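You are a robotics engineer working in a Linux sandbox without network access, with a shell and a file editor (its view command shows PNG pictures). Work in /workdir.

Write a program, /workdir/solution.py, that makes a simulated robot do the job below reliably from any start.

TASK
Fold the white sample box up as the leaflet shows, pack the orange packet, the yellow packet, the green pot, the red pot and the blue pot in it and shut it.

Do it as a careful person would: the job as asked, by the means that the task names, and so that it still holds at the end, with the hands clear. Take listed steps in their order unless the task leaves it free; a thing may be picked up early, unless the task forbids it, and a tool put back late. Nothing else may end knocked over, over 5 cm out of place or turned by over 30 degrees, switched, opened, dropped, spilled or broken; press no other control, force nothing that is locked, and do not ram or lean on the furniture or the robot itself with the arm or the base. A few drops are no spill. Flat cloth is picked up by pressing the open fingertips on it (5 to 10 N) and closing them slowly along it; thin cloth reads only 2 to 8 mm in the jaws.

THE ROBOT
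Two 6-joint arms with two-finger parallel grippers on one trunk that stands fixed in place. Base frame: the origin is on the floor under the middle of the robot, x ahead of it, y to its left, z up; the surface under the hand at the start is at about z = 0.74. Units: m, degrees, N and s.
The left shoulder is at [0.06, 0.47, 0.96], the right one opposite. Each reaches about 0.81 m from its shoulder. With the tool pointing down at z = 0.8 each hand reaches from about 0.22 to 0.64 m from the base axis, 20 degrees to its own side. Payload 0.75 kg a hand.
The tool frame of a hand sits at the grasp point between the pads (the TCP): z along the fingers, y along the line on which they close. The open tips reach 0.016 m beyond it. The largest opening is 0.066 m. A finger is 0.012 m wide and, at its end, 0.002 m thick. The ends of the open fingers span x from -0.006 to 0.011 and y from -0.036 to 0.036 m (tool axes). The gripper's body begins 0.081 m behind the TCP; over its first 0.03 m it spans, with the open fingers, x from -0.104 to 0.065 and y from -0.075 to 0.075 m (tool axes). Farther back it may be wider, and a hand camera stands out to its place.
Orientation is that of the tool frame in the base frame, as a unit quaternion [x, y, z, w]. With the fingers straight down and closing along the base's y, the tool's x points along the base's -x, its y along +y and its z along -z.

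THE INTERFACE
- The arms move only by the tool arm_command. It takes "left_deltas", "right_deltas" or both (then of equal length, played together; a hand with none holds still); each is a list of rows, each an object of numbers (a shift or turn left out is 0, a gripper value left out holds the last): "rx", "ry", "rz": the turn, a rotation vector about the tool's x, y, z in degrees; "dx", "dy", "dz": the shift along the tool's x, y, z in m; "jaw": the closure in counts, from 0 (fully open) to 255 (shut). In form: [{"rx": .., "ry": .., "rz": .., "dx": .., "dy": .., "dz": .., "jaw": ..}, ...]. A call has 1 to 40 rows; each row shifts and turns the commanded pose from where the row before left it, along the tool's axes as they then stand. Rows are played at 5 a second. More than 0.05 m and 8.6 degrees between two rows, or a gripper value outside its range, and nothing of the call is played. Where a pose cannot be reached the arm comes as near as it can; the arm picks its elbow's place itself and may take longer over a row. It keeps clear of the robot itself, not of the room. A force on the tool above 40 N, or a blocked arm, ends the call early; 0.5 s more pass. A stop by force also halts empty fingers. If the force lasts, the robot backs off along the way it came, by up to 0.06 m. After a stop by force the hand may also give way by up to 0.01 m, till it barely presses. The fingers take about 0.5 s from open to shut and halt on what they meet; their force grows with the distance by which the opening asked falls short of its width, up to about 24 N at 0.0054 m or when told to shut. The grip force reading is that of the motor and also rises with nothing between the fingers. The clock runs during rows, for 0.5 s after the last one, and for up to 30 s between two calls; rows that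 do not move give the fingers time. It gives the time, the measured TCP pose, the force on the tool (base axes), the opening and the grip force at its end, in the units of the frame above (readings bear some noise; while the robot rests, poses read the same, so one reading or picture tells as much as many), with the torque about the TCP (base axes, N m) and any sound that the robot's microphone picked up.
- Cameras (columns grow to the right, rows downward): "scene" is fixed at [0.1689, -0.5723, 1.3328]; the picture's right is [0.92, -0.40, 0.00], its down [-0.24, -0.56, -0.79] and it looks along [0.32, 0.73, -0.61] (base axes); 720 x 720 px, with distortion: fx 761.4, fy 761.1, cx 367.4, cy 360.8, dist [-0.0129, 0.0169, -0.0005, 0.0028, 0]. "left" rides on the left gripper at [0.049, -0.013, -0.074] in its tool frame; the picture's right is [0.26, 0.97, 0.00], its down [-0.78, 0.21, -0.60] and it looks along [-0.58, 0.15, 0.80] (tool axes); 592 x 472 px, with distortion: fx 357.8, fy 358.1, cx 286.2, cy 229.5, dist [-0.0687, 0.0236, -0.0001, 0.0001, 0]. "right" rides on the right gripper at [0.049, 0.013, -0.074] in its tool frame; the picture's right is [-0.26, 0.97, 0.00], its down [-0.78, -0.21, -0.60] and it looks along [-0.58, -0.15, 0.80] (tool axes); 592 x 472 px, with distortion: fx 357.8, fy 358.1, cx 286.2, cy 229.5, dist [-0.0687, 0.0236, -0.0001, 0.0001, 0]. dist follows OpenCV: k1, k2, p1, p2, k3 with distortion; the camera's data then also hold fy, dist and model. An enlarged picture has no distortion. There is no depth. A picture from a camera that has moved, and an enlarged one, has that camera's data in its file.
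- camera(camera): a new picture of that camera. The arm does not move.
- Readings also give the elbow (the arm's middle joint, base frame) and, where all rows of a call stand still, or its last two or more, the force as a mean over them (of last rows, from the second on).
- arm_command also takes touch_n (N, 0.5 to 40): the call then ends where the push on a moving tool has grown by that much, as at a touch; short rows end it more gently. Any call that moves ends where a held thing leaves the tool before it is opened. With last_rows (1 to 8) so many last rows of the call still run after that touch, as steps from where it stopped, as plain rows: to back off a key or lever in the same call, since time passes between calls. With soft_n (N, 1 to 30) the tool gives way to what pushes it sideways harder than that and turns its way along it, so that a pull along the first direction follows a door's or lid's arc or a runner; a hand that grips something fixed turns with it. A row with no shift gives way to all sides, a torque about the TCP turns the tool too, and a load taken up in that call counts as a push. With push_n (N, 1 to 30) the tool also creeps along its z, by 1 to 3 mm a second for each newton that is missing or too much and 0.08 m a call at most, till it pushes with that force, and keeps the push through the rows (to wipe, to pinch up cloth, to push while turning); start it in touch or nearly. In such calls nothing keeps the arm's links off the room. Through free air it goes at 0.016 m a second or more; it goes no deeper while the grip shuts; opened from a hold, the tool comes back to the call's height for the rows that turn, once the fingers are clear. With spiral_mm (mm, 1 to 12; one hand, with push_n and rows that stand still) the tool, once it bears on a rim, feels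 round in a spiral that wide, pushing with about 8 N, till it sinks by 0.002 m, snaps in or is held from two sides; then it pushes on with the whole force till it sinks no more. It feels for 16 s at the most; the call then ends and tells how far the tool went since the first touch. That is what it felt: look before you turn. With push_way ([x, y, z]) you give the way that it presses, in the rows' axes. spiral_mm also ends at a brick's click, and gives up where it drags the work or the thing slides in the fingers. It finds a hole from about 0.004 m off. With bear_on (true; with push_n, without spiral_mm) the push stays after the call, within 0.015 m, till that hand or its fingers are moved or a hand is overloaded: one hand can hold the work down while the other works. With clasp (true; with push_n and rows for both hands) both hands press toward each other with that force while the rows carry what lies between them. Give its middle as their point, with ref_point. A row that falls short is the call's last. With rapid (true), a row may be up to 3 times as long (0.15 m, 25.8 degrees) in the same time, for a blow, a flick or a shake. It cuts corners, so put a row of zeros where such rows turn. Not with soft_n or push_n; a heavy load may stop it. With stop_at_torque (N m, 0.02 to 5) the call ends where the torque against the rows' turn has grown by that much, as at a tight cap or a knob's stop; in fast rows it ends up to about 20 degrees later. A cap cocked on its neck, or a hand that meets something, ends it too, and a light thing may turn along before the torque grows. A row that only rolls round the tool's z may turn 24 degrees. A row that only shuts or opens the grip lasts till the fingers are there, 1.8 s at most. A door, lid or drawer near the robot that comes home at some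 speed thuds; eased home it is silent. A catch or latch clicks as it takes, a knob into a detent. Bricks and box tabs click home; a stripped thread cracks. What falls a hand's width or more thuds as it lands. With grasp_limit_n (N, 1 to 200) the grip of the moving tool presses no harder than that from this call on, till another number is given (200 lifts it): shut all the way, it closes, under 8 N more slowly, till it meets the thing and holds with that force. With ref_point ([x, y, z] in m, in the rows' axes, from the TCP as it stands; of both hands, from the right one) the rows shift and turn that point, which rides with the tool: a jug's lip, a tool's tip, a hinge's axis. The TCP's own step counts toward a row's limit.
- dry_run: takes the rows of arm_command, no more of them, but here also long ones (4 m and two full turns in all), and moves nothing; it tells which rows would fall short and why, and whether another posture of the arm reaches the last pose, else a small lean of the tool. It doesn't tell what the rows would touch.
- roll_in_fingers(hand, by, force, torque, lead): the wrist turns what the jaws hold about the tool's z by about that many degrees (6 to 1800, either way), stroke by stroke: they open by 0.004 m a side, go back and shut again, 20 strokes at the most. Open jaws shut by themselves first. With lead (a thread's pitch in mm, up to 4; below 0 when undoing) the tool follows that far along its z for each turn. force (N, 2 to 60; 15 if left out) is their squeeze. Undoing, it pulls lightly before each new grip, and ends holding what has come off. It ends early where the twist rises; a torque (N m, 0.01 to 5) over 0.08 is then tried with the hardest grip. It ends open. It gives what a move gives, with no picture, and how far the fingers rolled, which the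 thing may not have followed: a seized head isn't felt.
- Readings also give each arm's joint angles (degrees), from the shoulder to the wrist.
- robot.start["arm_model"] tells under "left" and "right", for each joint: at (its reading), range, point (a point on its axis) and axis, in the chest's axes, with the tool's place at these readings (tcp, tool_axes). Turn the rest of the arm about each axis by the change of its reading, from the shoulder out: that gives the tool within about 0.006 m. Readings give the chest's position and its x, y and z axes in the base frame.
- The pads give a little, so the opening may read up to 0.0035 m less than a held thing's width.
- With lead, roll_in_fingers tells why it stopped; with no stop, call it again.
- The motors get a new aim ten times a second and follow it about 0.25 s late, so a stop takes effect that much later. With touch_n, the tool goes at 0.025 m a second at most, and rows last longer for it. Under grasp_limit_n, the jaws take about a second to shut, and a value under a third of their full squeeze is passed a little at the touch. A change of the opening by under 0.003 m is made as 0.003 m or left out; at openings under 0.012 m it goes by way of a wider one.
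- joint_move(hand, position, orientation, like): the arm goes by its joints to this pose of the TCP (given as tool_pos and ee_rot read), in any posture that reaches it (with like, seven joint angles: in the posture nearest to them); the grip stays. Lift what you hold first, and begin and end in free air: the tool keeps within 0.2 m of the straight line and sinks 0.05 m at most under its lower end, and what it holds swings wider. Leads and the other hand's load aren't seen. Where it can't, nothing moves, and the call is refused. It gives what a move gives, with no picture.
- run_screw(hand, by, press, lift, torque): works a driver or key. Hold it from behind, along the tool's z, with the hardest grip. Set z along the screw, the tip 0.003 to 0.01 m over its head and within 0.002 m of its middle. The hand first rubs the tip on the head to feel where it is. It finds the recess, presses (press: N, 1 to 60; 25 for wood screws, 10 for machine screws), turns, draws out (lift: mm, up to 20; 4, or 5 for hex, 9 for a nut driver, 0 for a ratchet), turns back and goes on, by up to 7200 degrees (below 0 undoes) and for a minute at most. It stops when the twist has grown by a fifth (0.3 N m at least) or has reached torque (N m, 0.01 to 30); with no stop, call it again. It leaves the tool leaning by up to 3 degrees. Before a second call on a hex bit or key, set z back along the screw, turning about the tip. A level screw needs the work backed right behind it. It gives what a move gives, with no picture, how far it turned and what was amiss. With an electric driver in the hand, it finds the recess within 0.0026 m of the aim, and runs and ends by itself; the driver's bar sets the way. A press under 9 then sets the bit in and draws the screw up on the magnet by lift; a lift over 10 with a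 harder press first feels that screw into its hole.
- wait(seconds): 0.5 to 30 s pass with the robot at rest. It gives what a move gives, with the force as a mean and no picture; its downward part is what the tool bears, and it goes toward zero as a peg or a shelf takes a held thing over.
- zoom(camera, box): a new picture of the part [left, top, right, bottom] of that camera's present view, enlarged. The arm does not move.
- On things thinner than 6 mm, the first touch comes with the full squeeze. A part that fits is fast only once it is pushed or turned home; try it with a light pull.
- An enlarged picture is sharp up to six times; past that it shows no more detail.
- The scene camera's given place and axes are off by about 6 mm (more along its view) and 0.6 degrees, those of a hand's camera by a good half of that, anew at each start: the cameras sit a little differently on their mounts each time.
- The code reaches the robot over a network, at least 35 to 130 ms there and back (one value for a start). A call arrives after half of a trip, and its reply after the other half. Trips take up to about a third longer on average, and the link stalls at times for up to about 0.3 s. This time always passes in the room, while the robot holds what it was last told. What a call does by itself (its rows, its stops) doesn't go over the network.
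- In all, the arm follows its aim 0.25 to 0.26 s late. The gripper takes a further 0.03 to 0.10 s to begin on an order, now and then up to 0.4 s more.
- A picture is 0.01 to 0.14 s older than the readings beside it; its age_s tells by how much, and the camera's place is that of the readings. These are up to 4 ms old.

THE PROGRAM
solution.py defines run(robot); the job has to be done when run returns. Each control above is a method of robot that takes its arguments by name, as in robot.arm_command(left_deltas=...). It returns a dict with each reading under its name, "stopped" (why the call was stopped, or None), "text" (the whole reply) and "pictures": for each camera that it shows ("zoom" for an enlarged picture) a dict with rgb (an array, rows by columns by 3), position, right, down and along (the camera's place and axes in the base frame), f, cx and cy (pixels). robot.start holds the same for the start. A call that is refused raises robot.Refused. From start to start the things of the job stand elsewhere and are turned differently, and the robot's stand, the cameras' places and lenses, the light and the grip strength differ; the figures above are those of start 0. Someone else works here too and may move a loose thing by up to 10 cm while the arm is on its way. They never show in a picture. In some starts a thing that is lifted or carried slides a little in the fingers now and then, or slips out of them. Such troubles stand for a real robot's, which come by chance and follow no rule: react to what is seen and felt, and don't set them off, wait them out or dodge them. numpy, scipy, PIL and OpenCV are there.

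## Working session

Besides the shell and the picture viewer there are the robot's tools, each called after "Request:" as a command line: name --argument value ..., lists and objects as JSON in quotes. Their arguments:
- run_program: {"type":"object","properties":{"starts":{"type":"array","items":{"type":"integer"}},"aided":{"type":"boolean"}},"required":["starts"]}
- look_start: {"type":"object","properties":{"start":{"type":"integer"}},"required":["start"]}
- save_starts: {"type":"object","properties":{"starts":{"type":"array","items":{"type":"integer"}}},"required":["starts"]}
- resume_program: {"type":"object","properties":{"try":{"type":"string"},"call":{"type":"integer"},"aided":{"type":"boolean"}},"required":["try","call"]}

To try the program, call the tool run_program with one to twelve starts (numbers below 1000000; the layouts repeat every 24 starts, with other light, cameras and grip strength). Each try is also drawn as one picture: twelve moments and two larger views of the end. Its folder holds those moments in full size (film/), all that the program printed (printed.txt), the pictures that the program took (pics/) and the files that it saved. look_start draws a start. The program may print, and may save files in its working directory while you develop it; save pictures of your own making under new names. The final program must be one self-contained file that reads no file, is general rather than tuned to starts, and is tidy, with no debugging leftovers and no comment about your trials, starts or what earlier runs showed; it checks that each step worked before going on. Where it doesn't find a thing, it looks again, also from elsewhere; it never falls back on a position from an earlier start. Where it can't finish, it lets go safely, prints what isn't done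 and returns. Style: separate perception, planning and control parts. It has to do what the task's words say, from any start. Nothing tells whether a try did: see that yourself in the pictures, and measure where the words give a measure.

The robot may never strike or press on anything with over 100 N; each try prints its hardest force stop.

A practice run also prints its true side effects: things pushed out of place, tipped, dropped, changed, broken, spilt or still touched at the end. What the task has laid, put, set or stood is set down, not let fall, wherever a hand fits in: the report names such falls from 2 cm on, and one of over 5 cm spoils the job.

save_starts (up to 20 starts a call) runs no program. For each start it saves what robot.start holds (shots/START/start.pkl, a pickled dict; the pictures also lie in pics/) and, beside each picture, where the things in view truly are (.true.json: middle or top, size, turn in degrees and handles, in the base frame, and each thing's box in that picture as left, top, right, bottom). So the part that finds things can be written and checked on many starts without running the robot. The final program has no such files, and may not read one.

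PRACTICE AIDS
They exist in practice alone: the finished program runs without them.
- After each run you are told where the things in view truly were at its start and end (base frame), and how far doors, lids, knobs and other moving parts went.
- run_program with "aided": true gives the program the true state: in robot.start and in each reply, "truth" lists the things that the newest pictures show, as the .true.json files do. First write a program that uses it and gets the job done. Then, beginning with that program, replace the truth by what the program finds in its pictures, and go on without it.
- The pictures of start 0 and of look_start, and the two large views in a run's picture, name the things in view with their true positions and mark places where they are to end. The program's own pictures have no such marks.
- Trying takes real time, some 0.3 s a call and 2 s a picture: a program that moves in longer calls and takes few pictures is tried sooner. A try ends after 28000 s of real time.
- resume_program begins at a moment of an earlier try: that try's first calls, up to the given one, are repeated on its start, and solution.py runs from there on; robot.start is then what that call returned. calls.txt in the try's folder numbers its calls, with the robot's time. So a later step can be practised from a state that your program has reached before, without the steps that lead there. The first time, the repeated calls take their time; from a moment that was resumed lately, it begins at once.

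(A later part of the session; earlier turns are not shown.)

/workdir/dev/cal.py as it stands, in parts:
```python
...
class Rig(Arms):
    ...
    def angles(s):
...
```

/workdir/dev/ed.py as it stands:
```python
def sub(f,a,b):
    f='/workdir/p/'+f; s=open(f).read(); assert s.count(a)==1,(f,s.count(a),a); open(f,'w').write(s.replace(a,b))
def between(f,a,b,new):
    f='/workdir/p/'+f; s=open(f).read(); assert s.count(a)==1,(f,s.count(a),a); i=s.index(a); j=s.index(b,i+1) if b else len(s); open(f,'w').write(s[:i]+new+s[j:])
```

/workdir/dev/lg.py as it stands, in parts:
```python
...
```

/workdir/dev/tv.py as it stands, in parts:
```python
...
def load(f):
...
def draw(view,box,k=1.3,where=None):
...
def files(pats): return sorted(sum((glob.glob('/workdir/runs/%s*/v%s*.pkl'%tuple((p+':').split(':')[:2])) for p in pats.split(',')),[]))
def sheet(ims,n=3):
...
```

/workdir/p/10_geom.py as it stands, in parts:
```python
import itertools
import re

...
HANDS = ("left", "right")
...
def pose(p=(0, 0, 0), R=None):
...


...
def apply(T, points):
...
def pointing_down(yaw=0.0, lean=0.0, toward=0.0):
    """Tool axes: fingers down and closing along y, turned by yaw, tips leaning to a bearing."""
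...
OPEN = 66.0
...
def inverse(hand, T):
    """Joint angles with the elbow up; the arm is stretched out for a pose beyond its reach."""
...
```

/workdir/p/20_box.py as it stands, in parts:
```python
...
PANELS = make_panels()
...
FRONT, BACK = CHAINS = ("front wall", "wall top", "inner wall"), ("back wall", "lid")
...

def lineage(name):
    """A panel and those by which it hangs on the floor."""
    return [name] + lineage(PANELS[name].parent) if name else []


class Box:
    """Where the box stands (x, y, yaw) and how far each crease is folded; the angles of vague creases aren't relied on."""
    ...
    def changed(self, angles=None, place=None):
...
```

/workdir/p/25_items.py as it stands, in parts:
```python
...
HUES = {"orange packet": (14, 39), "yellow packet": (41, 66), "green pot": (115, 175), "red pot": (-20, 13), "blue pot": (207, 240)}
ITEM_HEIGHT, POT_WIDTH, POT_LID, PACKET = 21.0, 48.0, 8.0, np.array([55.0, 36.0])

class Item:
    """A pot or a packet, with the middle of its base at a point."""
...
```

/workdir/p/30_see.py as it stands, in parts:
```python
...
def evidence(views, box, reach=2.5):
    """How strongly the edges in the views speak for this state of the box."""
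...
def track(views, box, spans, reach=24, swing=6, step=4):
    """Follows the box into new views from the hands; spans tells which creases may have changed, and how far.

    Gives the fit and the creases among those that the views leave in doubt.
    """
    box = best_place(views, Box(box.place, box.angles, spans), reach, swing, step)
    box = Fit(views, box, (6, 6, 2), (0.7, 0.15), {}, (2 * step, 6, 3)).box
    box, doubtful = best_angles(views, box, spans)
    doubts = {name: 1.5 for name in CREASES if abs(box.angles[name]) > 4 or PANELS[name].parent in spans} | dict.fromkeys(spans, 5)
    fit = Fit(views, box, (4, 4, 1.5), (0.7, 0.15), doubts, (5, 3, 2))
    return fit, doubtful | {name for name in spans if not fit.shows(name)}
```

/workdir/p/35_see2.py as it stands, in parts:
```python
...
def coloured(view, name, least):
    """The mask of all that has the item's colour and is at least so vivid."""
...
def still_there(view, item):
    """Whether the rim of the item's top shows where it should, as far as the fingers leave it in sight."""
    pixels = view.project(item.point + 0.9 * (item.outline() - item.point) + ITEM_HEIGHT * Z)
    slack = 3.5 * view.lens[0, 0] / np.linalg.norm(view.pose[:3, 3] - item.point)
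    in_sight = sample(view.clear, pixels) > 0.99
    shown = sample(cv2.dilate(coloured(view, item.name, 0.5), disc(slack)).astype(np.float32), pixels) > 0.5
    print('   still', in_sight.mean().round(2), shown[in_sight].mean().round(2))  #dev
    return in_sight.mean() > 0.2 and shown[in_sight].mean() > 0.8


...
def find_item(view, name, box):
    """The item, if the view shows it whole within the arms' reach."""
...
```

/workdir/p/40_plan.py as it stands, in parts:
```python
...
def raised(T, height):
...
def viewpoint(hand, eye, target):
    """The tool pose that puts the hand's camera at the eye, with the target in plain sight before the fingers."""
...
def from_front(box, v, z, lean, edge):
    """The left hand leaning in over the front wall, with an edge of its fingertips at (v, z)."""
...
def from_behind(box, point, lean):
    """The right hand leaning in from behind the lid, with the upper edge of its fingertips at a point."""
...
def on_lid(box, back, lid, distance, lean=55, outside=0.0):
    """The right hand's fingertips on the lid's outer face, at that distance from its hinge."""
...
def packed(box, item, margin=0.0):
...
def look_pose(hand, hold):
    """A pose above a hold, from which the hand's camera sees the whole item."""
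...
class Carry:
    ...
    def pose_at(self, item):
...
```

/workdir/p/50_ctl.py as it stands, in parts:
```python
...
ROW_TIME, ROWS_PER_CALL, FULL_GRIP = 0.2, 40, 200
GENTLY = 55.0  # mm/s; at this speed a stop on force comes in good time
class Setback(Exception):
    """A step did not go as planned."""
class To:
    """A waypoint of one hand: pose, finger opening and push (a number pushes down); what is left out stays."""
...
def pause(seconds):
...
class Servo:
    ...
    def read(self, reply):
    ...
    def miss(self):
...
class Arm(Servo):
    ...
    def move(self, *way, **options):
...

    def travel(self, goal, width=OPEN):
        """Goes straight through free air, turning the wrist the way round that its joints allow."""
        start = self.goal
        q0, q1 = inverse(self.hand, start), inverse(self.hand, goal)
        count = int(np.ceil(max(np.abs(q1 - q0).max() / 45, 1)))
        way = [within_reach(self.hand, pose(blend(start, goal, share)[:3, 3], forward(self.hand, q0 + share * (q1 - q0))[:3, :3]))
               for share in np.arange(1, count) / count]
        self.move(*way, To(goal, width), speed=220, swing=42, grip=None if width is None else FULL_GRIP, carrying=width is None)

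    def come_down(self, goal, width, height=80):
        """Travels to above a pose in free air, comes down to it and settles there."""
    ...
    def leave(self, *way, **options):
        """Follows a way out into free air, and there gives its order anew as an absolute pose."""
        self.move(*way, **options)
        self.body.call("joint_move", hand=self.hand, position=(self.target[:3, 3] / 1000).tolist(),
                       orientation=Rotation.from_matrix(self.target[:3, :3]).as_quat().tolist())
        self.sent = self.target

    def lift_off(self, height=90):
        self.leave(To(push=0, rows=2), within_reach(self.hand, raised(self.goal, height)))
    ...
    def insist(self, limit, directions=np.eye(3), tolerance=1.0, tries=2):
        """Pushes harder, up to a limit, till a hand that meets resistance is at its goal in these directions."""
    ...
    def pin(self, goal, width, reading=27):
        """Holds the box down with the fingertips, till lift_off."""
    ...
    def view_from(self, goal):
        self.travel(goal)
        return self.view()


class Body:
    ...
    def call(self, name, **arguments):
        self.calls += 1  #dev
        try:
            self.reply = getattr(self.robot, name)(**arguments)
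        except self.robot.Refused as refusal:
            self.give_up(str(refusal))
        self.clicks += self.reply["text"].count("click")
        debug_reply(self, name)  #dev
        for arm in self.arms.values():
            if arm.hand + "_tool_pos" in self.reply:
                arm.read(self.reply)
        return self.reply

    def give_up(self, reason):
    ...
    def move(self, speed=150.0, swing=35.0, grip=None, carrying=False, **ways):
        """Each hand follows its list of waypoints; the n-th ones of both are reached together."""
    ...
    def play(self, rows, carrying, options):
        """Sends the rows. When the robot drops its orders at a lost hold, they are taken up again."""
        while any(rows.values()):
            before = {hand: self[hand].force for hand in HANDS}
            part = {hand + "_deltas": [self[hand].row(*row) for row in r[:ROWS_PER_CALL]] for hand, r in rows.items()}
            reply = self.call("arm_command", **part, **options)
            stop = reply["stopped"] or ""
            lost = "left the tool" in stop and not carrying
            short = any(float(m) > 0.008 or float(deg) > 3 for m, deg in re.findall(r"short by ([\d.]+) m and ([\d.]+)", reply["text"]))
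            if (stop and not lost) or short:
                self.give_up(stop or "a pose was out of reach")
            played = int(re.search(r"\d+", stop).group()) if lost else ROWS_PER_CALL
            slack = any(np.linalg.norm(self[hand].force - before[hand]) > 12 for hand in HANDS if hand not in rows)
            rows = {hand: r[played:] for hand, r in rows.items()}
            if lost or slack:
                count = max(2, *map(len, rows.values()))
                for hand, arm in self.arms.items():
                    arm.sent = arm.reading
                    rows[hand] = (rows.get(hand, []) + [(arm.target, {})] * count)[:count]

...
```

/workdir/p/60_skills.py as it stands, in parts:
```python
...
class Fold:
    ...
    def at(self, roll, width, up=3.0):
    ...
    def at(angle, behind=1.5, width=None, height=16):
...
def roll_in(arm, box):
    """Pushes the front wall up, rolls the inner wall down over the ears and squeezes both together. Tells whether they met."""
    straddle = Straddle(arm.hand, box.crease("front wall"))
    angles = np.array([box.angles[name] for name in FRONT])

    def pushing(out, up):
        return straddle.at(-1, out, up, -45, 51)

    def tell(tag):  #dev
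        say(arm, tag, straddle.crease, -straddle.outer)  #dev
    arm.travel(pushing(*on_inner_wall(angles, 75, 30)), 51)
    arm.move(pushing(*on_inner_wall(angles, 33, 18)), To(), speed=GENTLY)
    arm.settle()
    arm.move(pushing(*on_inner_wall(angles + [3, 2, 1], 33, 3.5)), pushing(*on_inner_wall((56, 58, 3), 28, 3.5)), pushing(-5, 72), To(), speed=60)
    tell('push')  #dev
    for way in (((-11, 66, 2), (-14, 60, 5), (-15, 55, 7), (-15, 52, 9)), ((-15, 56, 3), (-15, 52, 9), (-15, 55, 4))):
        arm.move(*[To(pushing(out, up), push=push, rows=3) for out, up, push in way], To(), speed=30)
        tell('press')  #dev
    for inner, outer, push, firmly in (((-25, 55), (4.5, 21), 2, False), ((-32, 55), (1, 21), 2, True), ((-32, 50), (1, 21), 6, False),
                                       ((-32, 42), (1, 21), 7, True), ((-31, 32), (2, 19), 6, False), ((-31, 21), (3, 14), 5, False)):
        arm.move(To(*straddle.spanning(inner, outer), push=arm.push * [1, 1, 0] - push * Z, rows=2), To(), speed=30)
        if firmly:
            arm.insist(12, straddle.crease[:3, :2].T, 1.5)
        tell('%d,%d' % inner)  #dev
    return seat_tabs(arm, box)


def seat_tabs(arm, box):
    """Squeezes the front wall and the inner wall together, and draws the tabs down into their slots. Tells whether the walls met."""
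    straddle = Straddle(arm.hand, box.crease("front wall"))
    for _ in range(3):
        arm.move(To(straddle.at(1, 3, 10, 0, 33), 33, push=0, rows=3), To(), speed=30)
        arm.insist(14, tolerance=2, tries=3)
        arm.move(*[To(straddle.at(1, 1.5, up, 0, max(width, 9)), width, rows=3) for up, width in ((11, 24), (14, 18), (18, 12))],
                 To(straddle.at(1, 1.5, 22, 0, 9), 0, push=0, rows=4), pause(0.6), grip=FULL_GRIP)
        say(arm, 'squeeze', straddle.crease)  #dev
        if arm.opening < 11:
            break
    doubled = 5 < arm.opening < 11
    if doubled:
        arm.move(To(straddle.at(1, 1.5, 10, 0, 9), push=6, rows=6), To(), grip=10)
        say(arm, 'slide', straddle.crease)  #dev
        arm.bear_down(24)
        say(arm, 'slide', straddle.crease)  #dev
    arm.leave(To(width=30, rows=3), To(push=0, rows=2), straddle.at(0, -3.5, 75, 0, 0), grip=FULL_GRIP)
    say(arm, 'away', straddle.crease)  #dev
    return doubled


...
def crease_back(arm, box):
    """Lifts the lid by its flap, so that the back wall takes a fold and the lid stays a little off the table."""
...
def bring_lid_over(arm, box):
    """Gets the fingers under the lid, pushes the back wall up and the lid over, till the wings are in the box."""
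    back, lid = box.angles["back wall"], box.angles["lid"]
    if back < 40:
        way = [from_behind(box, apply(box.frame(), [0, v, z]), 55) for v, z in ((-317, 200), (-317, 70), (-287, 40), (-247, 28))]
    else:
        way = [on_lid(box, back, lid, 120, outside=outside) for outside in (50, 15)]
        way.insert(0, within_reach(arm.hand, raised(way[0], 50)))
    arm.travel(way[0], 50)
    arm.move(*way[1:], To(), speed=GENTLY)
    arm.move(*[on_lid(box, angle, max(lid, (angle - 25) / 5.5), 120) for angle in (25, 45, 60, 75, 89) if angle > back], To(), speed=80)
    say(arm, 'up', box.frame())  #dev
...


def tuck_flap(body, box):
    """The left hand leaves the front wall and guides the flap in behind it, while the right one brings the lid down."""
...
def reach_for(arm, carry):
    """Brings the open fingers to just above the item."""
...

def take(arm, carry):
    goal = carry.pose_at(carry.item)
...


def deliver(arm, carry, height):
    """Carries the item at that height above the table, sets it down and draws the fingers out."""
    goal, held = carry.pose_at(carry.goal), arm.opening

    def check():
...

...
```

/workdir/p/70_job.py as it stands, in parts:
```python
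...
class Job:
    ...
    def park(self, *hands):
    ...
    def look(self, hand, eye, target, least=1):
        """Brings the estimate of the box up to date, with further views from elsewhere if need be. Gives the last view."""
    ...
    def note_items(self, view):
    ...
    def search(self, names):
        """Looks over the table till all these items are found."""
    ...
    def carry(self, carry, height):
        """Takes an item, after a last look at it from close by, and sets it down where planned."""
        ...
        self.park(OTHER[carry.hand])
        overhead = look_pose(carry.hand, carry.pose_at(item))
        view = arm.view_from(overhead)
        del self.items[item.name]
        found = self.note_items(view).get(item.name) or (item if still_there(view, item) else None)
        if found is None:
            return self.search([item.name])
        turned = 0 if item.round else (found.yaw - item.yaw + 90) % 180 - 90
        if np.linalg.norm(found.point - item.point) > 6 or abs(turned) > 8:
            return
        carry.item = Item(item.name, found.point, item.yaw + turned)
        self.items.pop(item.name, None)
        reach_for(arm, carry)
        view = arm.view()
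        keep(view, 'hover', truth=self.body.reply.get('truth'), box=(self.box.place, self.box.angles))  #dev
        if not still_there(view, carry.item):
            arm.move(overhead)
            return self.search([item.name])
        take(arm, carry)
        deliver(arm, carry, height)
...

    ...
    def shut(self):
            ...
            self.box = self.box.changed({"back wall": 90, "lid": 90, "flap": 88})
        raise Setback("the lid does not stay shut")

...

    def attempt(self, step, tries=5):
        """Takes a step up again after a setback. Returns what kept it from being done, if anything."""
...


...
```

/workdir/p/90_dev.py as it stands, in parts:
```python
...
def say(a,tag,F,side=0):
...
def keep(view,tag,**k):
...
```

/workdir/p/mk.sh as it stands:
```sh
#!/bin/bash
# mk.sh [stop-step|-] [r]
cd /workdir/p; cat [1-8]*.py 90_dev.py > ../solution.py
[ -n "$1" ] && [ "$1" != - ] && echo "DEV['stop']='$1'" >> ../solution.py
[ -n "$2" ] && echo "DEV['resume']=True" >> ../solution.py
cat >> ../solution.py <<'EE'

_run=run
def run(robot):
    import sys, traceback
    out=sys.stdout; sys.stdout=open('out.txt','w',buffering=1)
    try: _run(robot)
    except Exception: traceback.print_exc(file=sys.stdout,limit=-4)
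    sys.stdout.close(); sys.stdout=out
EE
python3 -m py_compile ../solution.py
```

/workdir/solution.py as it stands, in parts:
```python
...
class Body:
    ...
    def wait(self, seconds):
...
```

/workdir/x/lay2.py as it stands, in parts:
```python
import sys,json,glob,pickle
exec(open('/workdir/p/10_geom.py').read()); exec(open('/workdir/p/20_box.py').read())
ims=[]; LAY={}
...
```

View /workdir/a.jpg

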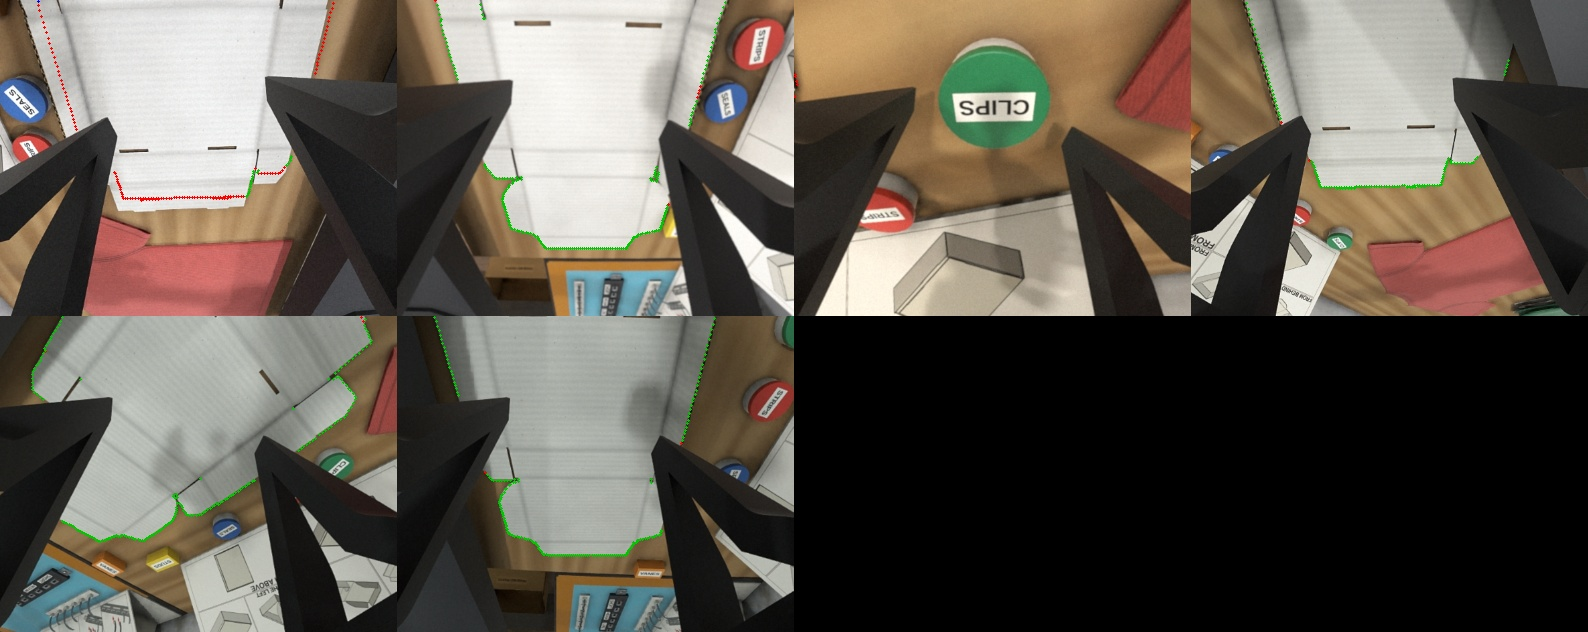

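```bash
cd /workdir; sed -n 188,199p runs/078_start2/calls.txt | tr '\n' ';'; cat p/10_geom.py > solution.py; cat >> solution.py <<'E'
def run(robot):
    def show(r):
        for h in HANDS:
            T=pose(1000*np.array(r[h+'_tool_pos']),Rotation.from_quat(r[h+'_ee_rot']).as_matrix())
            print(h,r['t'] if 't' in r else '',T[:3,3].round(1),r[h+'_joint angles'],inverse(h,T).round(1))
    show(robot.start)
    print(robot.start['text'][-300:])
    show(robot.wait(seconds=1))
E
```

```text
188 299.5 s arm_command;189 301.2 s arm_command;190 302.2 s arm_command;191 303.1 s arm_command;192 306.8 s arm_command;193 310.7 s arm_command;194 311.7 s arm_command;195 313.6 s arm_command;196 314.4 s joint_move;197 315.9 s arm_command;198 316.0 s camera;199 319.7 s arm_command;
```

Request:
resume_program --try "078_start2" --call 197

```text
start 2: the program ran to its end; ended at 318 s after 1 calls; force stops 0; side effects: none; picture: runs/079_start2/film.png
truly, at the start (base frame, m): white sample box middle [0.305, -0.082, 0.741], turned 160.0 degrees; orange packet middle [0.512, -0.099, 0.75], turned -108.0 degrees; white sample box inside top [0.304, -0.083, 0.743], turned 160.0 degrees; yellow packet middle [0.551, -0.215, 0.75], turned -93.0 degrees; green pot middle [0.468, 0.169, 0.75], turned -109.0 degrees; red pot middle [0.519, 0.085, 0.75], turned -78.0 degrees; blue pot middle [0.529, 0.011, 0.75], turned -77.0 degrees; white sample box inner wall middle [0.359, 0.069, 0.741], turned to 0.0 degrees (shut 90.0, open 0.0); white sample box wall top middle [0.35, 0.043, 0.741], turned to -0.0 degrees (shut 90.0, open 0.0); white sample box front wall middle [0.34, 0.018, 0.741], turned to -0.0 degrees (shut 90.0, open 0.0); white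 sample box right front ear middle [0.223, 0.062, 0.741], turned to -0.0 degrees (shut 90.0, open 0.0); white sample box left front ear middle [0.459, -0.023, 0.741], turned to -0.0 degrees (shut 90.0, open 0.0); white sample box right side middle [0.186, -0.039, 0.741], turned to 0.0 degrees (shut 90.0, open 0.0); white sample box left back ear middle [0.387, -0.223, 0.741], turned to 0.0 degrees (shut 90.0, open 0.0); white sample box left side middle [0.423, -0.124, 0.741], turned to 0.0 degrees (shut 90.0, open 0.0); white sample box back wall middle [0.269, -0.181, 0.741], turned to -0.0 degrees (shut 90.0, open 0.0)
truly, at the end (base frame, m): white sample box middle [0.389, 0.015, 0.742], turned -180.0 degrees; orange packet middle [0.545, -0.097, 0.75], turned -122.0 degrees; white sample box inside top [0.389, 0.013, 0.743], turned -180.0 degrees; yellow packet middle [0.551, -0.215, 0.75], turned -93.0 degrees; green pot middle [0.523, 0.166, 0.75], turned -109.0 degrees; red pot middle [0.561, 0.077, 0.75], turned -78.0 degrees; blue pot middle [0.549, 0.013, 0.75], turned -62.0 degrees; white sample box back wall middle [0.389, -0.091, 0.742], turned to -0.2 degrees (shut 90.0, open 0.0); white sample box left side middle [0.496, 0.015, 0.765], turned to 78.8 degrees (shut 90.0, open 0.0); white sample box left back ear middle [0.499, -0.09, 0.764], turned to -7.9 degrees (shut 90.0, open 0.0); white sample box right side middle [0.264, 0.014, 0.742], turned to 0.0 degrees (shut 90.0, open 0.0); white sample box right back ear middle [0.264, -0.091, 0.742], turned to 0.3 degrees (shut 90.0, open 0.0); white sample box front wall middle [0.389, 0.12, 0.742], turned to 0.1 degrees (shut 90.0, open 0.0); white sample box left front ear middle [0.499, 0.122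, 0.764], turned to -7.1 degrees (shut 90.0, open 0.0); white sample box lid middle [0.39, -0.192, 0.741], turned to 0.2 degrees (shut 90.0, open 0.0); white sample box wall top middle [0.389, 0.148, 0.742], turned to -0.0 degrees (shut 90.0, open 0.0)
truly, parts that move: white sample box inner wall turns from 90 (shut) to 0 (open) degrees: 0 at the start, 0 to 0 on the way, -0 at the end; white sample box wall top turns from 90 (shut) to 0 (open) degrees: -0 at the start, -0 to -0 on the way, -0 at the end; white sample box front wall turns from 90 (shut) to 0 (open) degrees: -0 at the start, -0 to 0.1 on the way, 0.1 at the end; white sample box right front ear turns from 90 (shut) to 0 (open) degrees: -0 at the start, -0 to 0.1 on the way, 0.1 at the end; white sample box left front ear turns from 90 (shut) to 0 (open) degrees: -0 at the start, -9 to -0 on the way, -7.1 at the end; white sample box right side turns from 90 (shut) to 0 (open) degrees: 0 at the start, 0 to 0 on the way, 0 at the end; white sample box left back ear turns from 90 (shut) to 0 (open) degrees: 0 at the start, -8.9 to 0 on the way, -7.9 at the end; white sample box left side turns from 90 (shut) to 0 (open) degrees: 0 at the start, 0 to 137.7 on the way, 78.8 at the end
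left 315.9 [ 325.1  403.4 1033. ] [16.8, -16.1, 0.0, 112.3, -3.7, 83.6, 3.6] [-16.9 -16.2 112.4   3.8  83.6  -3.7]
right 315.9 [386.6 -30.3 930.4] [53.8, 47.4, 0.0, 40.6, -1.1, 95.7, -48.0] [ 53.8  47.2  40.9  -1.1  95.7 -48. ]
th: 0.066
right_grasp_force: 0.0
right_joint angles: [53.8, 47.4, 0.0, 40.6, -1.1, 95.7, -48.0]
right_elbow: [0.214, -0.2591, 1.1189]
right joints allow a turn about the tool's z of: [220.0, -120.0]
chest position: [-0.0, -0.0001, 0.96]
chest axes: [[1.0, 0.0, 0.0], [0.0, 1.0, 0.0], [0.0, 0.0, 1.0]]
left 317.5 [ 325.   403.4 1033. ] [16.8, -16.1, 0.0, 112.3, -3.7, 83.6, 3.6] [-16.9 -16.2 112.4   3.8  83.6  -3.7]
right 317.5 [387.7 -29.2 933.9] [53.8, 47.4, 0.0, 40.0, -1.2, 95.9, -48.0] [ 53.8  47.2  40.1  -1.1  95.9 -48. ]
```

```bash
cd /workdir; python3 - <<'E'
import re,glob,collections
import numpy as np
D=collections.defaultdict(list)
for f in sorted(glob.glob('runs/078*/out.txt')):
    cur=''
    for l in open(f):
        m=re.match(r'(far side|near side|near wing|far wing|flap) (left|right)',l)
        if m: cur=m.group(1)
        if 'DONE fold_front' in l: cur='WT'
        m=re.match(r'  \. (\S+).*? F \[(.*?)\]',l)
        if m and re.match('B|close|nip|roll|pinch|way|to1',m.group(1)):
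            F=np.array(m.group(2).split(),float); D[cur,re.sub(r'to1\d+','to',m.group(1))].append(np.linalg.norm(F))
for c in ('far side','near side','WT','near wing','far wing','flap'):
    print(c,' '.join('%s %d-%d'%(k[1],min(v),max(v)) for k,v in D.items() if k[0]==c))
E
python3 dev/lg.py 078_start0 'DONE survey' 'SF=1[5-9]' 'LOOK|far side| \. ' 120 | sed 's/ l tip//; s/ r tip//; s/^ \. //; s/ @.*//' | head -30
```

```text
far side B 23-29 close 23-33 nip 27-31 roll14 24-29 roll24 20-26 pinch 26-34 roll46 13-23 way 22-29 to 16-25
near side B 18-27 close 17-34 nip 17-30 roll14 26-37 roll24 25-28 pinch 24-30 roll46 23-27 way 29-31 to 17-26
WT B 24-29 close 20-34 nip 22-33 roll14 23-30 roll24 24-29 pinch 1-34 roll46 24-28
near wing B 16-29 close 14-32 nip 18-31 roll14 23-33 roll24 25-33 pinch 24-31 roll46 24-27 way 27-32 to 23-26
far wing B 24-27 close 24-32 nip 27-32 roll14 24-30 roll24 21-27 pinch 28-37 roll46 12-22 way 21-29 to 22-26
flap B 22-29 close 19-34 nip 21-33 roll14 26-28 roll24 26-29 pinch 25-28 roll46 23-25 way 31-34 to 22-26
LOOK 004 l m44 175 0.97 [345 125 -13] err [1 0.3 0.1] 
far side left along 38 lean 0
B o-0.7 [-12.5 39.2 2.3] miss [0 -1 2] F [1 -1 24] w65.8 g0
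close o-0.9 [-12.3 39.5 2] miss [0 -1 1] F [6 -3 32] w62.6 g0
close o-0.7 [-12.3 39.3 2.2] miss [0 -1 1] F [3 -1 28] w59.8 g1
close o-0.1 [-12.4 39.1 2.3] miss [-1 -1 1] F [7 -3 24] w58.4 g4
close o0.4 [-12.7 39.3 2.4] miss [-1 -1 1] F [6 -3 23] w58.2 g12
nip o2.0 [-12.5 39.4 2.4] miss [0 -1 1] F [7 -2 26] w58.0 g14 SF=3
roll14 o13.8 [-10.3 39.8 2.7] miss [2 -2 2] F [6 -2 28] w48.5 g0
roll24 o22.2 [-10.9 40 3.1] miss [-2 -2 0] F [10 -5 18] w47.6 g0
LOOK 005 l m63 177 0.97 [340 126 -13] err [0.6 0 0] *SF=1(2)
far side left along 0 lean 0
B o0.1 [-12.3 -0.7 2.5] miss [0 0 1] F [4 -2 26] w65.1 g0
close o0.6 [-12.4 -0.7 2.2] miss [-1 0 1] F [12 -7 29] w64.6 g0
close o0.5 [-12.4 -0.6 2.3] miss [1 0 1] F [8 -5 28] w60.0 g0
close o0.9 [-12.4 -0.8 2.5] miss [-1 0 0] F [9 -5 26] w58.4 g7
close o0.9 [-12.8 -0.6 2.5] miss [-1 0 1] F [9 -6 27] w58.2 g14
nip o2.5 [-12.9 -0.2 2.4] miss [0 0 1] F [9 -4 27] w58.2 g14
roll14 o15.6 [-11.1 0.3 2.8] miss [1 0 1] F [9 -6 26] w53.4 g7 SF=19
```

```bash
cd /workdir; cp -r p old/p3; python3 - <<'E'
exec(open('/workdir/dev/ed.py').read())
# control
sub('50_ctl.py','''        self.move(*way, **options)
        self.body.call("joint_move", hand=self.hand, position=(self.target[:3, 3] / 1000).tolist(),
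                       orientation=Rotation.from_matrix(self.target[:3, :3]).as_quat().tolist())
        self.sent = self.target
''','''        self.move(*way, **options)
        with contextlib.suppress(self.body.robot.Refused):
            self.body.call("joint_move", hand=self.hand, position=(self.target[:3, 3] / 1000).tolist(),
                           orientation=Rotation.from_matrix(self.target[:3, :3]).as_quat().tolist())
            self.sent = self.target
''')
sub('10_geom.py','import itertools\n','import contextlib\nimport itertools\n')
sub('50_ctl.py','''        try:
            self.reply = getattr(self.robot, name)(**arguments)
        except self.robot.Refused as refusal:
            self.give_up(str(refusal))
''','''        self.reply = getattr(self.robot, name)(**arguments)
''')
sub('50_ctl.py','''            reply = self.call("arm_command", **part, **options)
''','''            try:
                reply = self.call("arm_command", **part, **options)
            except self.robot.Refused as refusal:
                self.give_up(str(refusal))
''')
sub('50_ctl.py','''    def travel(self, goal, width=OPEN):''','''    def travel(self, goal, width=OPEN, then=()):''')
sub('50_ctl.py','self.move(*way, To(goal, width), speed=220','self.move(*way, To(goal, width), *then, speed=220')
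sub('50_ctl.py','''        self.travel(goal)
        return self.view()''','''        self.travel(goal, then=[pause(0.6)])
        return self.view()''')
# colours
sub('25_items.py','ITEM_HEIGHT, POT_WIDTH','VIVID = {"orange packet": 0.55, "yellow packet": 0.5, "green pot": 0.3, "red pot": 0.4, "blue pot": 0.3}  # more so than the table\nITEM_HEIGHT, POT_WIDTH')
sub('35_see2.py','coloured(view, item.name, 0.5)','coloured(view, item.name, VIVID[item.name])')
between('70_job.py','''        overhead = look_pose(carry.hand, carry.pose_at(item))''','''        take(arm, carry)''','''        overhead = look_pose(carry.hand, carry.pose_at(item))
        for last_look in (False, True):
            view = arm.view_from(overhead)
            self.items.pop(item.name, None)
            found = self.note_items(view).get(item.name) or (item if still_there(view, item) else None)
            if found is None:
                return self.search([item.name])
            turned = 0 if item.round else (found.yaw - item.yaw + 90) % 180 - 90
            if np.linalg.norm(found.point - item.point) > 6 or abs(turned) > 8:
                return
            carry.item = Item(item.name, found.point, item.yaw + turned)
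            reach_for(arm, carry)
            view = arm.view()
            keep(view, 'hover', truth=self.body.reply.get('truth'), box=(self.box.place, self.box.angles))  #dev
            if last_look or still_there(view, carry.item):
                break
        self.items.pop(item.name, None)
''')
sub('60_skills.py','''    goal, held = carry.pose_at(carry.goal), arm.opening
''','''    goal, held = raised(carry.pose_at(carry.goal), -arm.miss()[2]), arm.opening
''')
# front wall
between('60_skills.py','''    for inner, outer, push, firmly in (((-25, 55)''','''        arm.move(To(*straddle.spanning''','''    for inner, outer, push, firmly in (((-14, 55), (10, 21), 2, False), ((-21, 55), (5, 21), 2, True), ((-30, 55), (1, 21), 2, True),
                                       ((-32, 50), (1, 21), 6, False), ((-32, 42), (1, 21), 7, True), ((-31, 32), (2, 19), 6, False),
                                       ((-31, 21), (3, 14), 5, False)):
''')
between('60_skills.py','''    for _ in range(3):
        arm.move(To(straddle.at(1, 3, 10, 0, 33)''','''        say(arm, 'squeeze\'''','''    for _ in range(3):
        if arm.opening < 38 and arm.grip > 10:
            arm.move(To(straddle.at(1, 4, 16, 0, 44), 44, push=0, rows=3), straddle.at(1, 4, 48, 0, 44), To(straddle.at(1, 3, 44, 0, 34), 34), speed=40)
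        arm.move(To(straddle.at(1, 2.5, 16, 0, 31), 31, push=0, rows=3), To(), speed=30)
        arm.insist(14, tolerance=2, tries=3)
        say(arm, 'ready', straddle.crease, -straddle.outer)  #dev
        arm.move(*[To(straddle.at(1, 1.5, up, 0, width), width, rows=3) for up, width in ((13, 24), (13, 18), (15, 12))],
                 To(straddle.at(1, 1.5, 17, 0, 9), 0, push=0, rows=4), pause(0.6), grip=FULL_GRIP)
''')
sub('60_skills.py','''    for _ in range(3):
        if arm.opening < 38 and arm.grip > 10:
''','''    for attempt in range(3):
        if attempt and arm.opening > 20:  # the edge of the inner wall has caught on the finger
''')
sub('70_job.py','pointing_down(0, 40, 90)), 0)','pointing_down(0, 40, 90)), 0, 23)')
sub('70_job.py','''(("near wing", 92), ("far wing", 92), ("flap", 84)):''','''(("near wing", 92), ("far wing", 92), ("flap", 70)):  # a springy flap keeps the lid shut''')
# lid
between('40_plan.py','def on_lid(','# -------------------------------------------------------------------------------- packing','''def on_lid(box, back, lid, distance, lean=55, outside=0.0):
    """The right hand's fingertips on the lid's outer face, at that distance from its hinge; below 0 on the back wall."""
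    frame = box.changed({"back wall": back, "lid": lid}).frame("lid" if distance > 0 else "back wall")
    return from_behind(box, apply(frame, [0, PANELS["lid"].hinge[1] - distance, -outside]), lean)


''')
between('60_skills.py','def bring_lid_over(','def tuck_flap','''def bring_lid_over(arm, box):
    """Gets the fingers under the lid, pushes the back wall up and the lid over, till the wings are in the box."""
    way = [from_behind(box, apply(box.frame(), [0, v, z]), 55) for v, z in ((-317, 200), (-317, 70), (-287, 40), (-247, 28))]
    arm.travel(way[0], 50)
    arm.move(*way[1:], To(), speed=GENTLY)
    arm.move(*[on_lid(box, angle, (angle - 25) / 5.5, 120) for angle in (25, 45, 60, 75, 89)], To(), speed=80)
    say(arm, 'up', box.frame())  #dev
    arm.body.wait(25)
    arm.move(*[on_lid(box, 90, *stage) for stage in ((24, 110, 55), (39, 92, 50), (50, 76, 46))], To(), speed=50)
    say(arm, 'ajar', box.frame())  #dev


def bring_lid_back(arm, box):
    """Pushes up the back wall of a lid that has sprung open, leaving the wings free to ride over the ears."""
    back, lid = box.angles["back wall"], min(box.angles["lid"], 52)
    behind = from_behind(box, apply(box.frame(), [0, -160, 40]), 55)
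    arm.come_down(behind, 50, 140)
    arm.move(*[on_lid(box, angle, lid, -8) for angle in np.linspace(min(back, 85), 89, 4)], To(), speed=40)
    say(arm, 'up', box.frame())  #dev
    arm.move(on_lid(box, 90, lid, 0.1, 55, 2), *[on_lid(box, 90, *stage) for stage in ((lid, 35, 50), (52, 76, 46))], To(), speed=50)
    say(arm, 'ajar', box.frame())  #dev


''')
between('60_skills.py','''    right.move(To(on_lid(box, 90, 90, 60, 40), push=14''','# ------------------------------------------------------------------------ carrying','''

def press_lid_home(arm, box, dwell):
    """Presses the lid down from just above, and holds it while its creases set."""
    arm.move(To(on_lid(box, 90, 90, 60, 40), push=14, rows=6), To(), speed=20)
    say(arm, 'home', box.frame())  #dev
    arm.body.wait(dwell)
    arm.leave(To(push=0, rows=2), on_lid(box, 90, 90, 60, 40, 70), speed=60)
    say(arm, 'off', box.frame())  #dev


''')
between('70_job.py','    def shut(self):','    # ------------------------------------------------------------------------- recovering','''    def shut(self):
        """Brings the lid over and tucks its flap in, till it is seen to stay down by itself."""
        left, right = self.body["left"], self.body["right"]
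        for _ in range(7):
            if self.box.angles["back wall"] < 45:
                self.park("left")
                self.look("right", (-110, -140, 0), (0, -150, 20))
            else:
                self.park("right")
                self.body.wait(15)
                self.look("left", (-120, 130, 0), (40, 20, 40), least=2)
            box = self.box
            back, lid = (box.angles[name] for name in BACK)
            if back > 83 and back + lid > 177.5:
                return self.park("left", "right")
            if back + lid > 168:
                self.park("left")
                right.come_down(on_lid(box, back, lid, 60, 40, 8), 50, 50)
            else:
                self.park("right")
                left.pin(from_front(box, 77, 51, 42, 8), 40, 24)
                say(left, 'pin', self.box.frame())  #dev
                if back < 12:
                    self.unsure |= {"back wall": (0, 45), "flap": (40, 105)}
                    crease_back(right, box)
                    left.lift_off()
                    continue
                self.box = box.changed({"back wall": 60, "lid": 60})
                self.unsure |= {"back wall": (20, 90), "lid": (0, 95)}
                bring_lid_over(right, box) if back < 35 else bring_lid_back(right, box)
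                tuck_flap(self.body, box)
            self.box = box.changed({"back wall": 89, "lid": 93, "flap": 86})
            self.unsure |= {"back wall": (40, 90), "lid": (35, 95)}
            press_lid_home(right, box, 20)
        raise Setback("the lid does not stay shut")

''')
sub('70_job.py','def attempt(self, step, tries=5)','def attempt(self, step, tries=7)')
E
cd p; ./mk.sh - r; grep -n "m909\|m919" ../runs/078_start8/out.txt | head -1 | cut -c1-30; ls ../runs/078_start8/m9*
```

```text
307:LOOK 097 r m909 132 0.60 L
../runs/078_start8/m909.pack.pkl
../runs/078_start8/m919.pack.pkl
../runs/078_start8/m939.pack.pkl
../runs/078_start8/m956.pack.pkl
../runs/078_start8/m97.survey.pkl
../runs/078_start8/m973.pack.pkl
```

Request:
resume_program --try "078_start8" --call 909 --aided true

```text
start 8: the program ran to its end; ended at 1851 s after 7 calls; force stops 1, the hardest at 43 N; side effects: none; picture: runs/080_start8/film.png
truly, at the start (base frame, m): white sample box middle [0.357, 0.143, 0.741], turned -177.0 degrees; orange packet middle [0.496, -0.207, 0.75], turned -1.0 degrees; white sample box inside top [0.357, 0.141, 0.743], turned -177.0 degrees; yellow packet middle [0.554, -0.109, 0.75], turned -95.0 degrees; green pot middle [0.546, 0.238, 0.75], turned -71.0 degrees; red pot middle [0.55, 0.158, 0.75], turned -102.0 degrees; blue pot middle [0.553, 0.045, 0.75], turned -86.0 degrees; white sample box left front ear middle [0.476, 0.257, 0.741], turned to -0.0 degrees (shut 90.0, open 0.0); white sample box front wall middle [0.351, 0.249, 0.741], turned to -0.0 degrees (shut 90.0, open 0.0); white sample box wall top middle [0.35, 0.276, 0.741], turned to -0.0 degrees (shut 90.0, open 0.0); white sample box inner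 wall middle [0.348, 0.303, 0.741], turned to -0.0 degrees (shut 90.0, open 0.0); white sample box left side middle [0.483, 0.15, 0.741], turned to 0.0 degrees (shut 90.0, open 0.0); white sample box lid middle [0.369, -0.063, 0.741], turned to 0.0 degrees (shut 90.0, open 0.0); white sample box lid flap middle [0.374, -0.159, 0.741], turned to 0.0 degrees (shut 90.0, open 0.0); white sample box right lid wing middle [0.253, -0.073, 0.741], turned to 0.0 degrees (shut 90.0, open 0.0); white sample box right front ear middle [0.226, 0.243, 0.741], turned to -0.0 degrees (shut 90.0, open 0.0)
truly, at the end (base frame, m): white sample box middle [0.349, 0.088, 0.741], turned -180.0 degrees; orange packet middle [0.315, 0.054, 0.753], turned 90.0 degrees; white sample box inside top [0.349, 0.086, 0.743], turned -180.0 degrees; yellow packet middle [0.383, 0.053, 0.753], turned -90.0 degrees; green pot middle [0.29, 0.11, 0.753], turned -39.0 degrees; red pot middle [0.348, 0.109, 0.753], turned -61.0 degrees; blue pot middle [0.403, 0.112, 0.753], turned -43.0 degrees; upright grey clip middle [0.375, -0.396, 0.753], turned -90.0 degrees; upright grey clip middle [0.375, -0.36, 0.753], turned -90.0 degrees; upright grey clip middle [0.375, -0.432, 0.753], turned -90.0 degrees; upright grey clip middle [0.375, -0.468, 0.753], turned -90.0 degrees; white sample box wall top middle [0.348, 0.166, 0.79], turned to 90.5 degrees (shut 90.0, open 0.0); small red t-shirt middle [0.426, 0.555, 0.742], its own corners (two of the hem, then the upper outer ends) [[0.195, 0.388, 0.742], [0.195, 0.721, 0.742], [0.541, 0.807, 0.743], [0.541, 0.303, 0.743]], the middle of its top edge [0.629, 0.555, 0.742], 100% lying open; white sample box front wall middle [0.348, 0.169, 0.766], turned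 to 89.4 degrees (shut 90.0, open 0.0); long sample strip middle [0.575, -0.36, 0.768], turned -90.0 degrees; short sample strip middle [0.562, -0.396, 0.762], turned -90.0 degrees
truly, parts that move: white sample box left front ear turns from 90 (shut) to 0 (open) degrees: -0 at the start, -5.6 to 120 on the way, 89.6 at the end; white sample box front wall turns from 90 (shut) to 0 (open) degrees: -0 at the start, -0.1 to 89.9 on the way, 89.4 at the end; white sample box wall top turns from 90 (shut) to 0 (open) degrees: -0 at the start, -0 to 100.9 on the way, 90.5 at the end; white sample box inner wall turns from 90 (shut) to 0 (open) degrees: -0 at the start, -1.1 to 109.1 on the way, 88.7 at the end; white sample box left side turns from 90 (shut) to 0 (open) degrees: 0 at the start, 0 to 137.2 on the way, 89.6 at the end; white sample box lid turns from 90 (shut) to 0 (open) degrees: 0 at the start, -0.2 to 94.2 on the way, 56 at the end; white sample box lid flap turns from 90 (shut) to 0 (open) degrees: 0 at the start, 0 to 146.8 on the way, 85.2 at the end; white sample box right lid wing turns from 90 (shut) to 0 (open) degrees: 0 at the start, 0 to 153.3 on the way, 91 at the end
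```

```bash
cd /workdir; cut -c1-200 runs/080_start8/out.txt | head -20; cat runs/080_start8/calls.txt | tail -9 | tr '\n' ';'
```

```text
resume /workdir/runs/078_start8/m909.pack.pkl 0.7
LOOK 001 l m911 164 0.65 LOST [346.  89.   1.] err [ -1.7 -15.3  -1.5] ?BW=23(-) ?LID=96(56)
LOOK 002 l m911 321 0.75  [346.  90.   0.] err [ 0.6 30.9  5.7] *BW=101(-) *LID=78(56)
== DONE shut call 916 t 1851 real 1902
The box is folded, packed and shut.
908 1802.9 s joint_move;909 1806.2 s arm_command;910 1809.8 s arm_command;911 1825.4 s wait;912 1828.0 s arm_command;913 1828.1 s camera;914 1839.7 s arm_command;915 1839.8 s camera;916 1850.8 s arm_command;
```

```bash
cd /workdir; python3 - <<'E'
__name__='m'; exec(open('dev/tv.py').read())
ims=[]
for f in files('080_start8'):
    view,tb,prior,P,d=load(f)
    tb=prior.changed({'back wall':53,'lid':56,'flap':85})
    ims.append(draw(view,tb,1.0)); 
    print(evidence([view],tb,5),evidence([view],prior,5),evidence([view],prior.changed({'back wall':90,'lid':85}),5),d['unsure'])
sheet(ims,2)
E
```

```text
99.19578414630323 72.33548529594623 30.615109232357945 {'back wall': (20, 95), 'lid': (0, 95)}
4.573138811009272 69.86560253699395 -18.650649230387245 {'back wall': (20, 95), 'lid': (0, 95)}
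```

View /workdir/a.jpg

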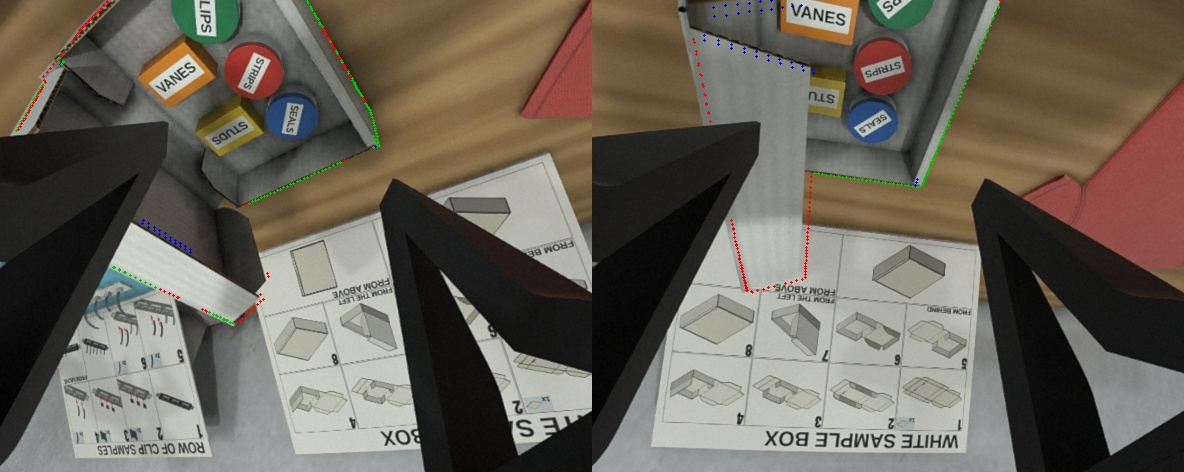

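```bash
cd /workdir; python3 - <<'E'
exec(open('/workdir/dev/ed.py').read())
sub('30_see.py','Box(box.place, box.angles, spans)','Box(box.place, box.angles, box.vague | set(spans))')
sub('20_box.py','''

def lineage(name):''','''SPRUNG, SHUT = {"back wall": 55, "lid": 57}, {"back wall": 89, "lid": 93, "flap": 86}


def lineage(name):''')
between('60_skills.py','def bring_lid_over(','def tuck_flap','''def bring_lid_over(arm, box):
    """Gets the fingers under the lid, pushes the back wall up and the lid over, till the wings are in the box."""
    way = [from_behind(box, apply(box.frame(), [0, v, z]), 55) for v, z in ((-317, 200), (-317, 70), (-287, 40), (-247, 28))]
    arm.travel(way[0], 50)
    arm.move(*way[1:], To(), speed=GENTLY)
    if box.angles["lid"] < 30:
        raising = [on_lid(box, angle, (angle - 25) / 5.5, 120) for angle in (25, 45, 60, 75, 89)]
        closing = [on_lid(box, 90, 24, 110), on_lid(box, 90, 39, 92, 50)]
    else:  # a lid that has its fold is left free, so that its wings ride over the ears
        raising = [on_lid(box, angle, 0, -8) for angle in (45, 60, 75, 89)]
        closing = [on_lid(box, 90, 50, 0.1, outside=2), on_lid(box, 90, 50, 35, 50)]
    arm.move(*raising, To(), speed=70)
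    say(arm, 'up', box.frame())  #dev
    arm.body.wait(25)
    arm.move(*closing, on_lid(box, 90, 50, 76, 46), To(), speed=50)
    say(arm, 'ajar', box.frame())  #dev


''')
between('70_job.py','    def shut(self):','    # ------------------------------------------------------------------------- recovering','''    def look_at_lid(self):
        """Sees how the lid stands. After it was pushed over, goods in sight tell that it has sprung open."""
        if self.box.angles["back wall"] < 45:
            self.park("left")
            return self.look("right", (-110, -140, 0), (0, -150, 20))
        self.park("right")
        self.body.wait(15)
        view = self.body["left"].view_from(viewpoint("left", *apply(self.box.frame(), [(-20, 140, 280), (0, 20, 20)])))
        if any(item and packed(self.box, item, -30) for item in (find_item(view, name, self.box) for name in HUES)):
            self.box, self.unsure = Box(self.box.place, self.box.angles | SPRUNG, ["back wall"]), {}
            return self.look("left", (0, 190, 0), (0, 60, 20))
        self.box, self.unsure = self.box.changed(SHUT), {"back wall": (80, 90), "lid": (60, 95)}
        return self.look("left", (-120, 130, 0), (40, 20, 40), least=2)

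    def shut(self):
        """Brings the lid over and tucks its flap in, till it is seen to stay down by itself."""
        left, right = self.body["left"], self.body["right"]
        for _ in range(7):
            self.look_at_lid()
            box = self.box
            back, lid = (box.angles[name] for name in BACK)
            if back + lid > 177.5:
                return self.park("left")
            if back + lid > 168:
                self.park("left")
                right.come_down(on_lid(box, back, lid, 60, 40, 8), 50, 50)
            else:
                self.park("right")
                left.pin(from_front(box, 77, 51, 42, 8), 40, 24)
                say(left, 'pin', self.box.frame())  #dev
                if back < 12:
                    self.unsure |= {"back wall": (0, 45), "flap": (40, 105)}
                    crease_back(right, box)
                    left.lift_off()
                    continue
                self.box = box.changed(SPRUNG)
                bring_lid_over(right, box)
                tuck_flap(self.body, box)
            press_lid_home(right, box, 20)
        raise Setback("the lid does not stay shut")

''')
E
cd p; ./mk.sh - r
```

```text
(no output)
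```

Request:
resume_program --try "078_start8" --call 909 --aided true

```text
start 8: the program ran to its end; ended at 2123 s after 88 calls; force stops 2, the hardest at 46 N; side effects: none; picture: runs/081_start8/film.png
truly, at the start (base frame, m): white sample box middle [0.357, 0.143, 0.741], turned -177.0 degrees; orange packet middle [0.496, -0.207, 0.75], turned -1.0 degrees; white sample box inside top [0.357, 0.141, 0.743], turned -177.0 degrees; yellow packet middle [0.554, -0.109, 0.75], turned -95.0 degrees; green pot middle [0.546, 0.238, 0.75], turned -71.0 degrees; red pot middle [0.55, 0.158, 0.75], turned -102.0 degrees; blue pot middle [0.553, 0.045, 0.75], turned -86.0 degrees; white sample box left front ear middle [0.476, 0.257, 0.741], turned to -0.0 degrees (shut 90.0, open 0.0); white sample box front wall middle [0.351, 0.249, 0.741], turned to -0.0 degrees (shut 90.0, open 0.0); white sample box wall top middle [0.35, 0.276, 0.741], turned to -0.0 degrees (shut 90.0, open 0.0); white sample box inner wall middle [0.348, 0.303, 0.741], turned to -0.0 degrees (shut 90.0, open 0.0); white sample box left side middle [0.483, 0.15, 0.741], turned to 0.0 degrees (shut 90.0, open 0.0); white sample box lid middle [0.369, -0.063, 0.741], turned to 0.0 degrees (shut 90.0, open 0.0); white sample box lid flap middle [0.374, -0.159, 0.741], turned to 0.0 degrees (shut 90.0, open 0.0); white sample box right lid wing middle [0.253, -0.073, 0.741], turned to 0.0 degrees (shut 90.0, open 0.0); white sample box right front ear middle [0.226, 0.243, 0.741], turned to -0.0 degrees (shut 90.0, open 0.0)
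truly, at the end (base frame, m): white sample box inside top [0.381, 0.118, 0.743], turned -176.0 degrees; upright grey clip middle [0.375, -0.396, 0.753], turned -90.0 degrees; upright grey clip middle [0.375, -0.36, 0.753], turned -90.0 degrees; upright grey clip middle [0.375, -0.432, 0.753], turned -90.0 degrees; upright grey clip middle [0.375, -0.468, 0.753], turned -90.0 degrees; white sample box wall top middle [0.375, 0.198, 0.789], turned to 91.4 degrees (shut 90.0, open 0.0); white sample box front wall middle [0.374, 0.201, 0.766], turned to 89.4 degrees (shut 90.0, open 0.0); small red t-shirt middle [0.426, 0.555, 0.742], its own corners (two of the hem, then the upper outer ends) [[0.195, 0.388, 0.742], [0.195, 0.721, 0.742], [0.541, 0.807, 0.743], [0.541, 0.303, 0.743]], the middle of its top edge [0.629, 0.555, 0.742], 100% lying open; white sample box inner wall middle [0.375, 0.194, 0.766], turned to 87.7 degrees (shut 90.0, open 0.0); white sample box lid flap middle [0.375, 0.189, 0.765], turned to 85.3 degrees (shut 90.0, open 0.0); long sample strip middle [0.575, -0.36, 0.768], turned -90.0 degrees; short sample strip middle [0.562, -0.396, 0.762], turned -90.0 degrees; medium sample strip middle [0.567, -0.432, 0.765], turned -90.0 degrees; long sample strip middle [0.575, -0.468, 0.768], turned -90.0 degrees; white sample box lid middle [0.381, 0.112, 0.787], turned to 94.4 degrees (shut 90.0, open 0.0); white sample box right side middle [0.279, 0.112, 0.766], turned to 89.7 degrees (shut 90.0, open 0.0)
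truly, parts that move: white sample box left front ear turns from 90 (shut) to 0 (open) degrees: -0 at the start, -0 to -0 on the way, -0 at the end; white sample box front wall turns from 90 (shut) to 0 (open) degrees: -0 at the start, -0 to 89.4 on the way, 89.4 at the end; white sample box wall top turns from 90 (shut) to 0 (open) degrees: -0 at the start, -0 to 91.5 on the way, 91.4 at the end; white sample box inner wall turns from 90 (shut) to 0 (open) degrees: -0 at the start, -0 to 88.7 on the way, 87.7 at the end; white sample box left side turns from 90 (shut) to 0 (open) degrees: 0 at the start, 0 to 89.7 on the way, 89.7 at the end; white sample box lid turns from 90 (shut) to 0 (open) degrees: 0 at the start, 0 to 95 on the way, 94.4 at the end; white sample box lid flap turns from 90 (shut) to 0 (open) degrees: 0 at the start, 0 to 102.8 on the way, 85.3 at the end; white sample box right lid wing turns from 90 (shut) to 0 (open) degrees: 0 at the start, 0 to 91 on the way, 90.2 at the end
```

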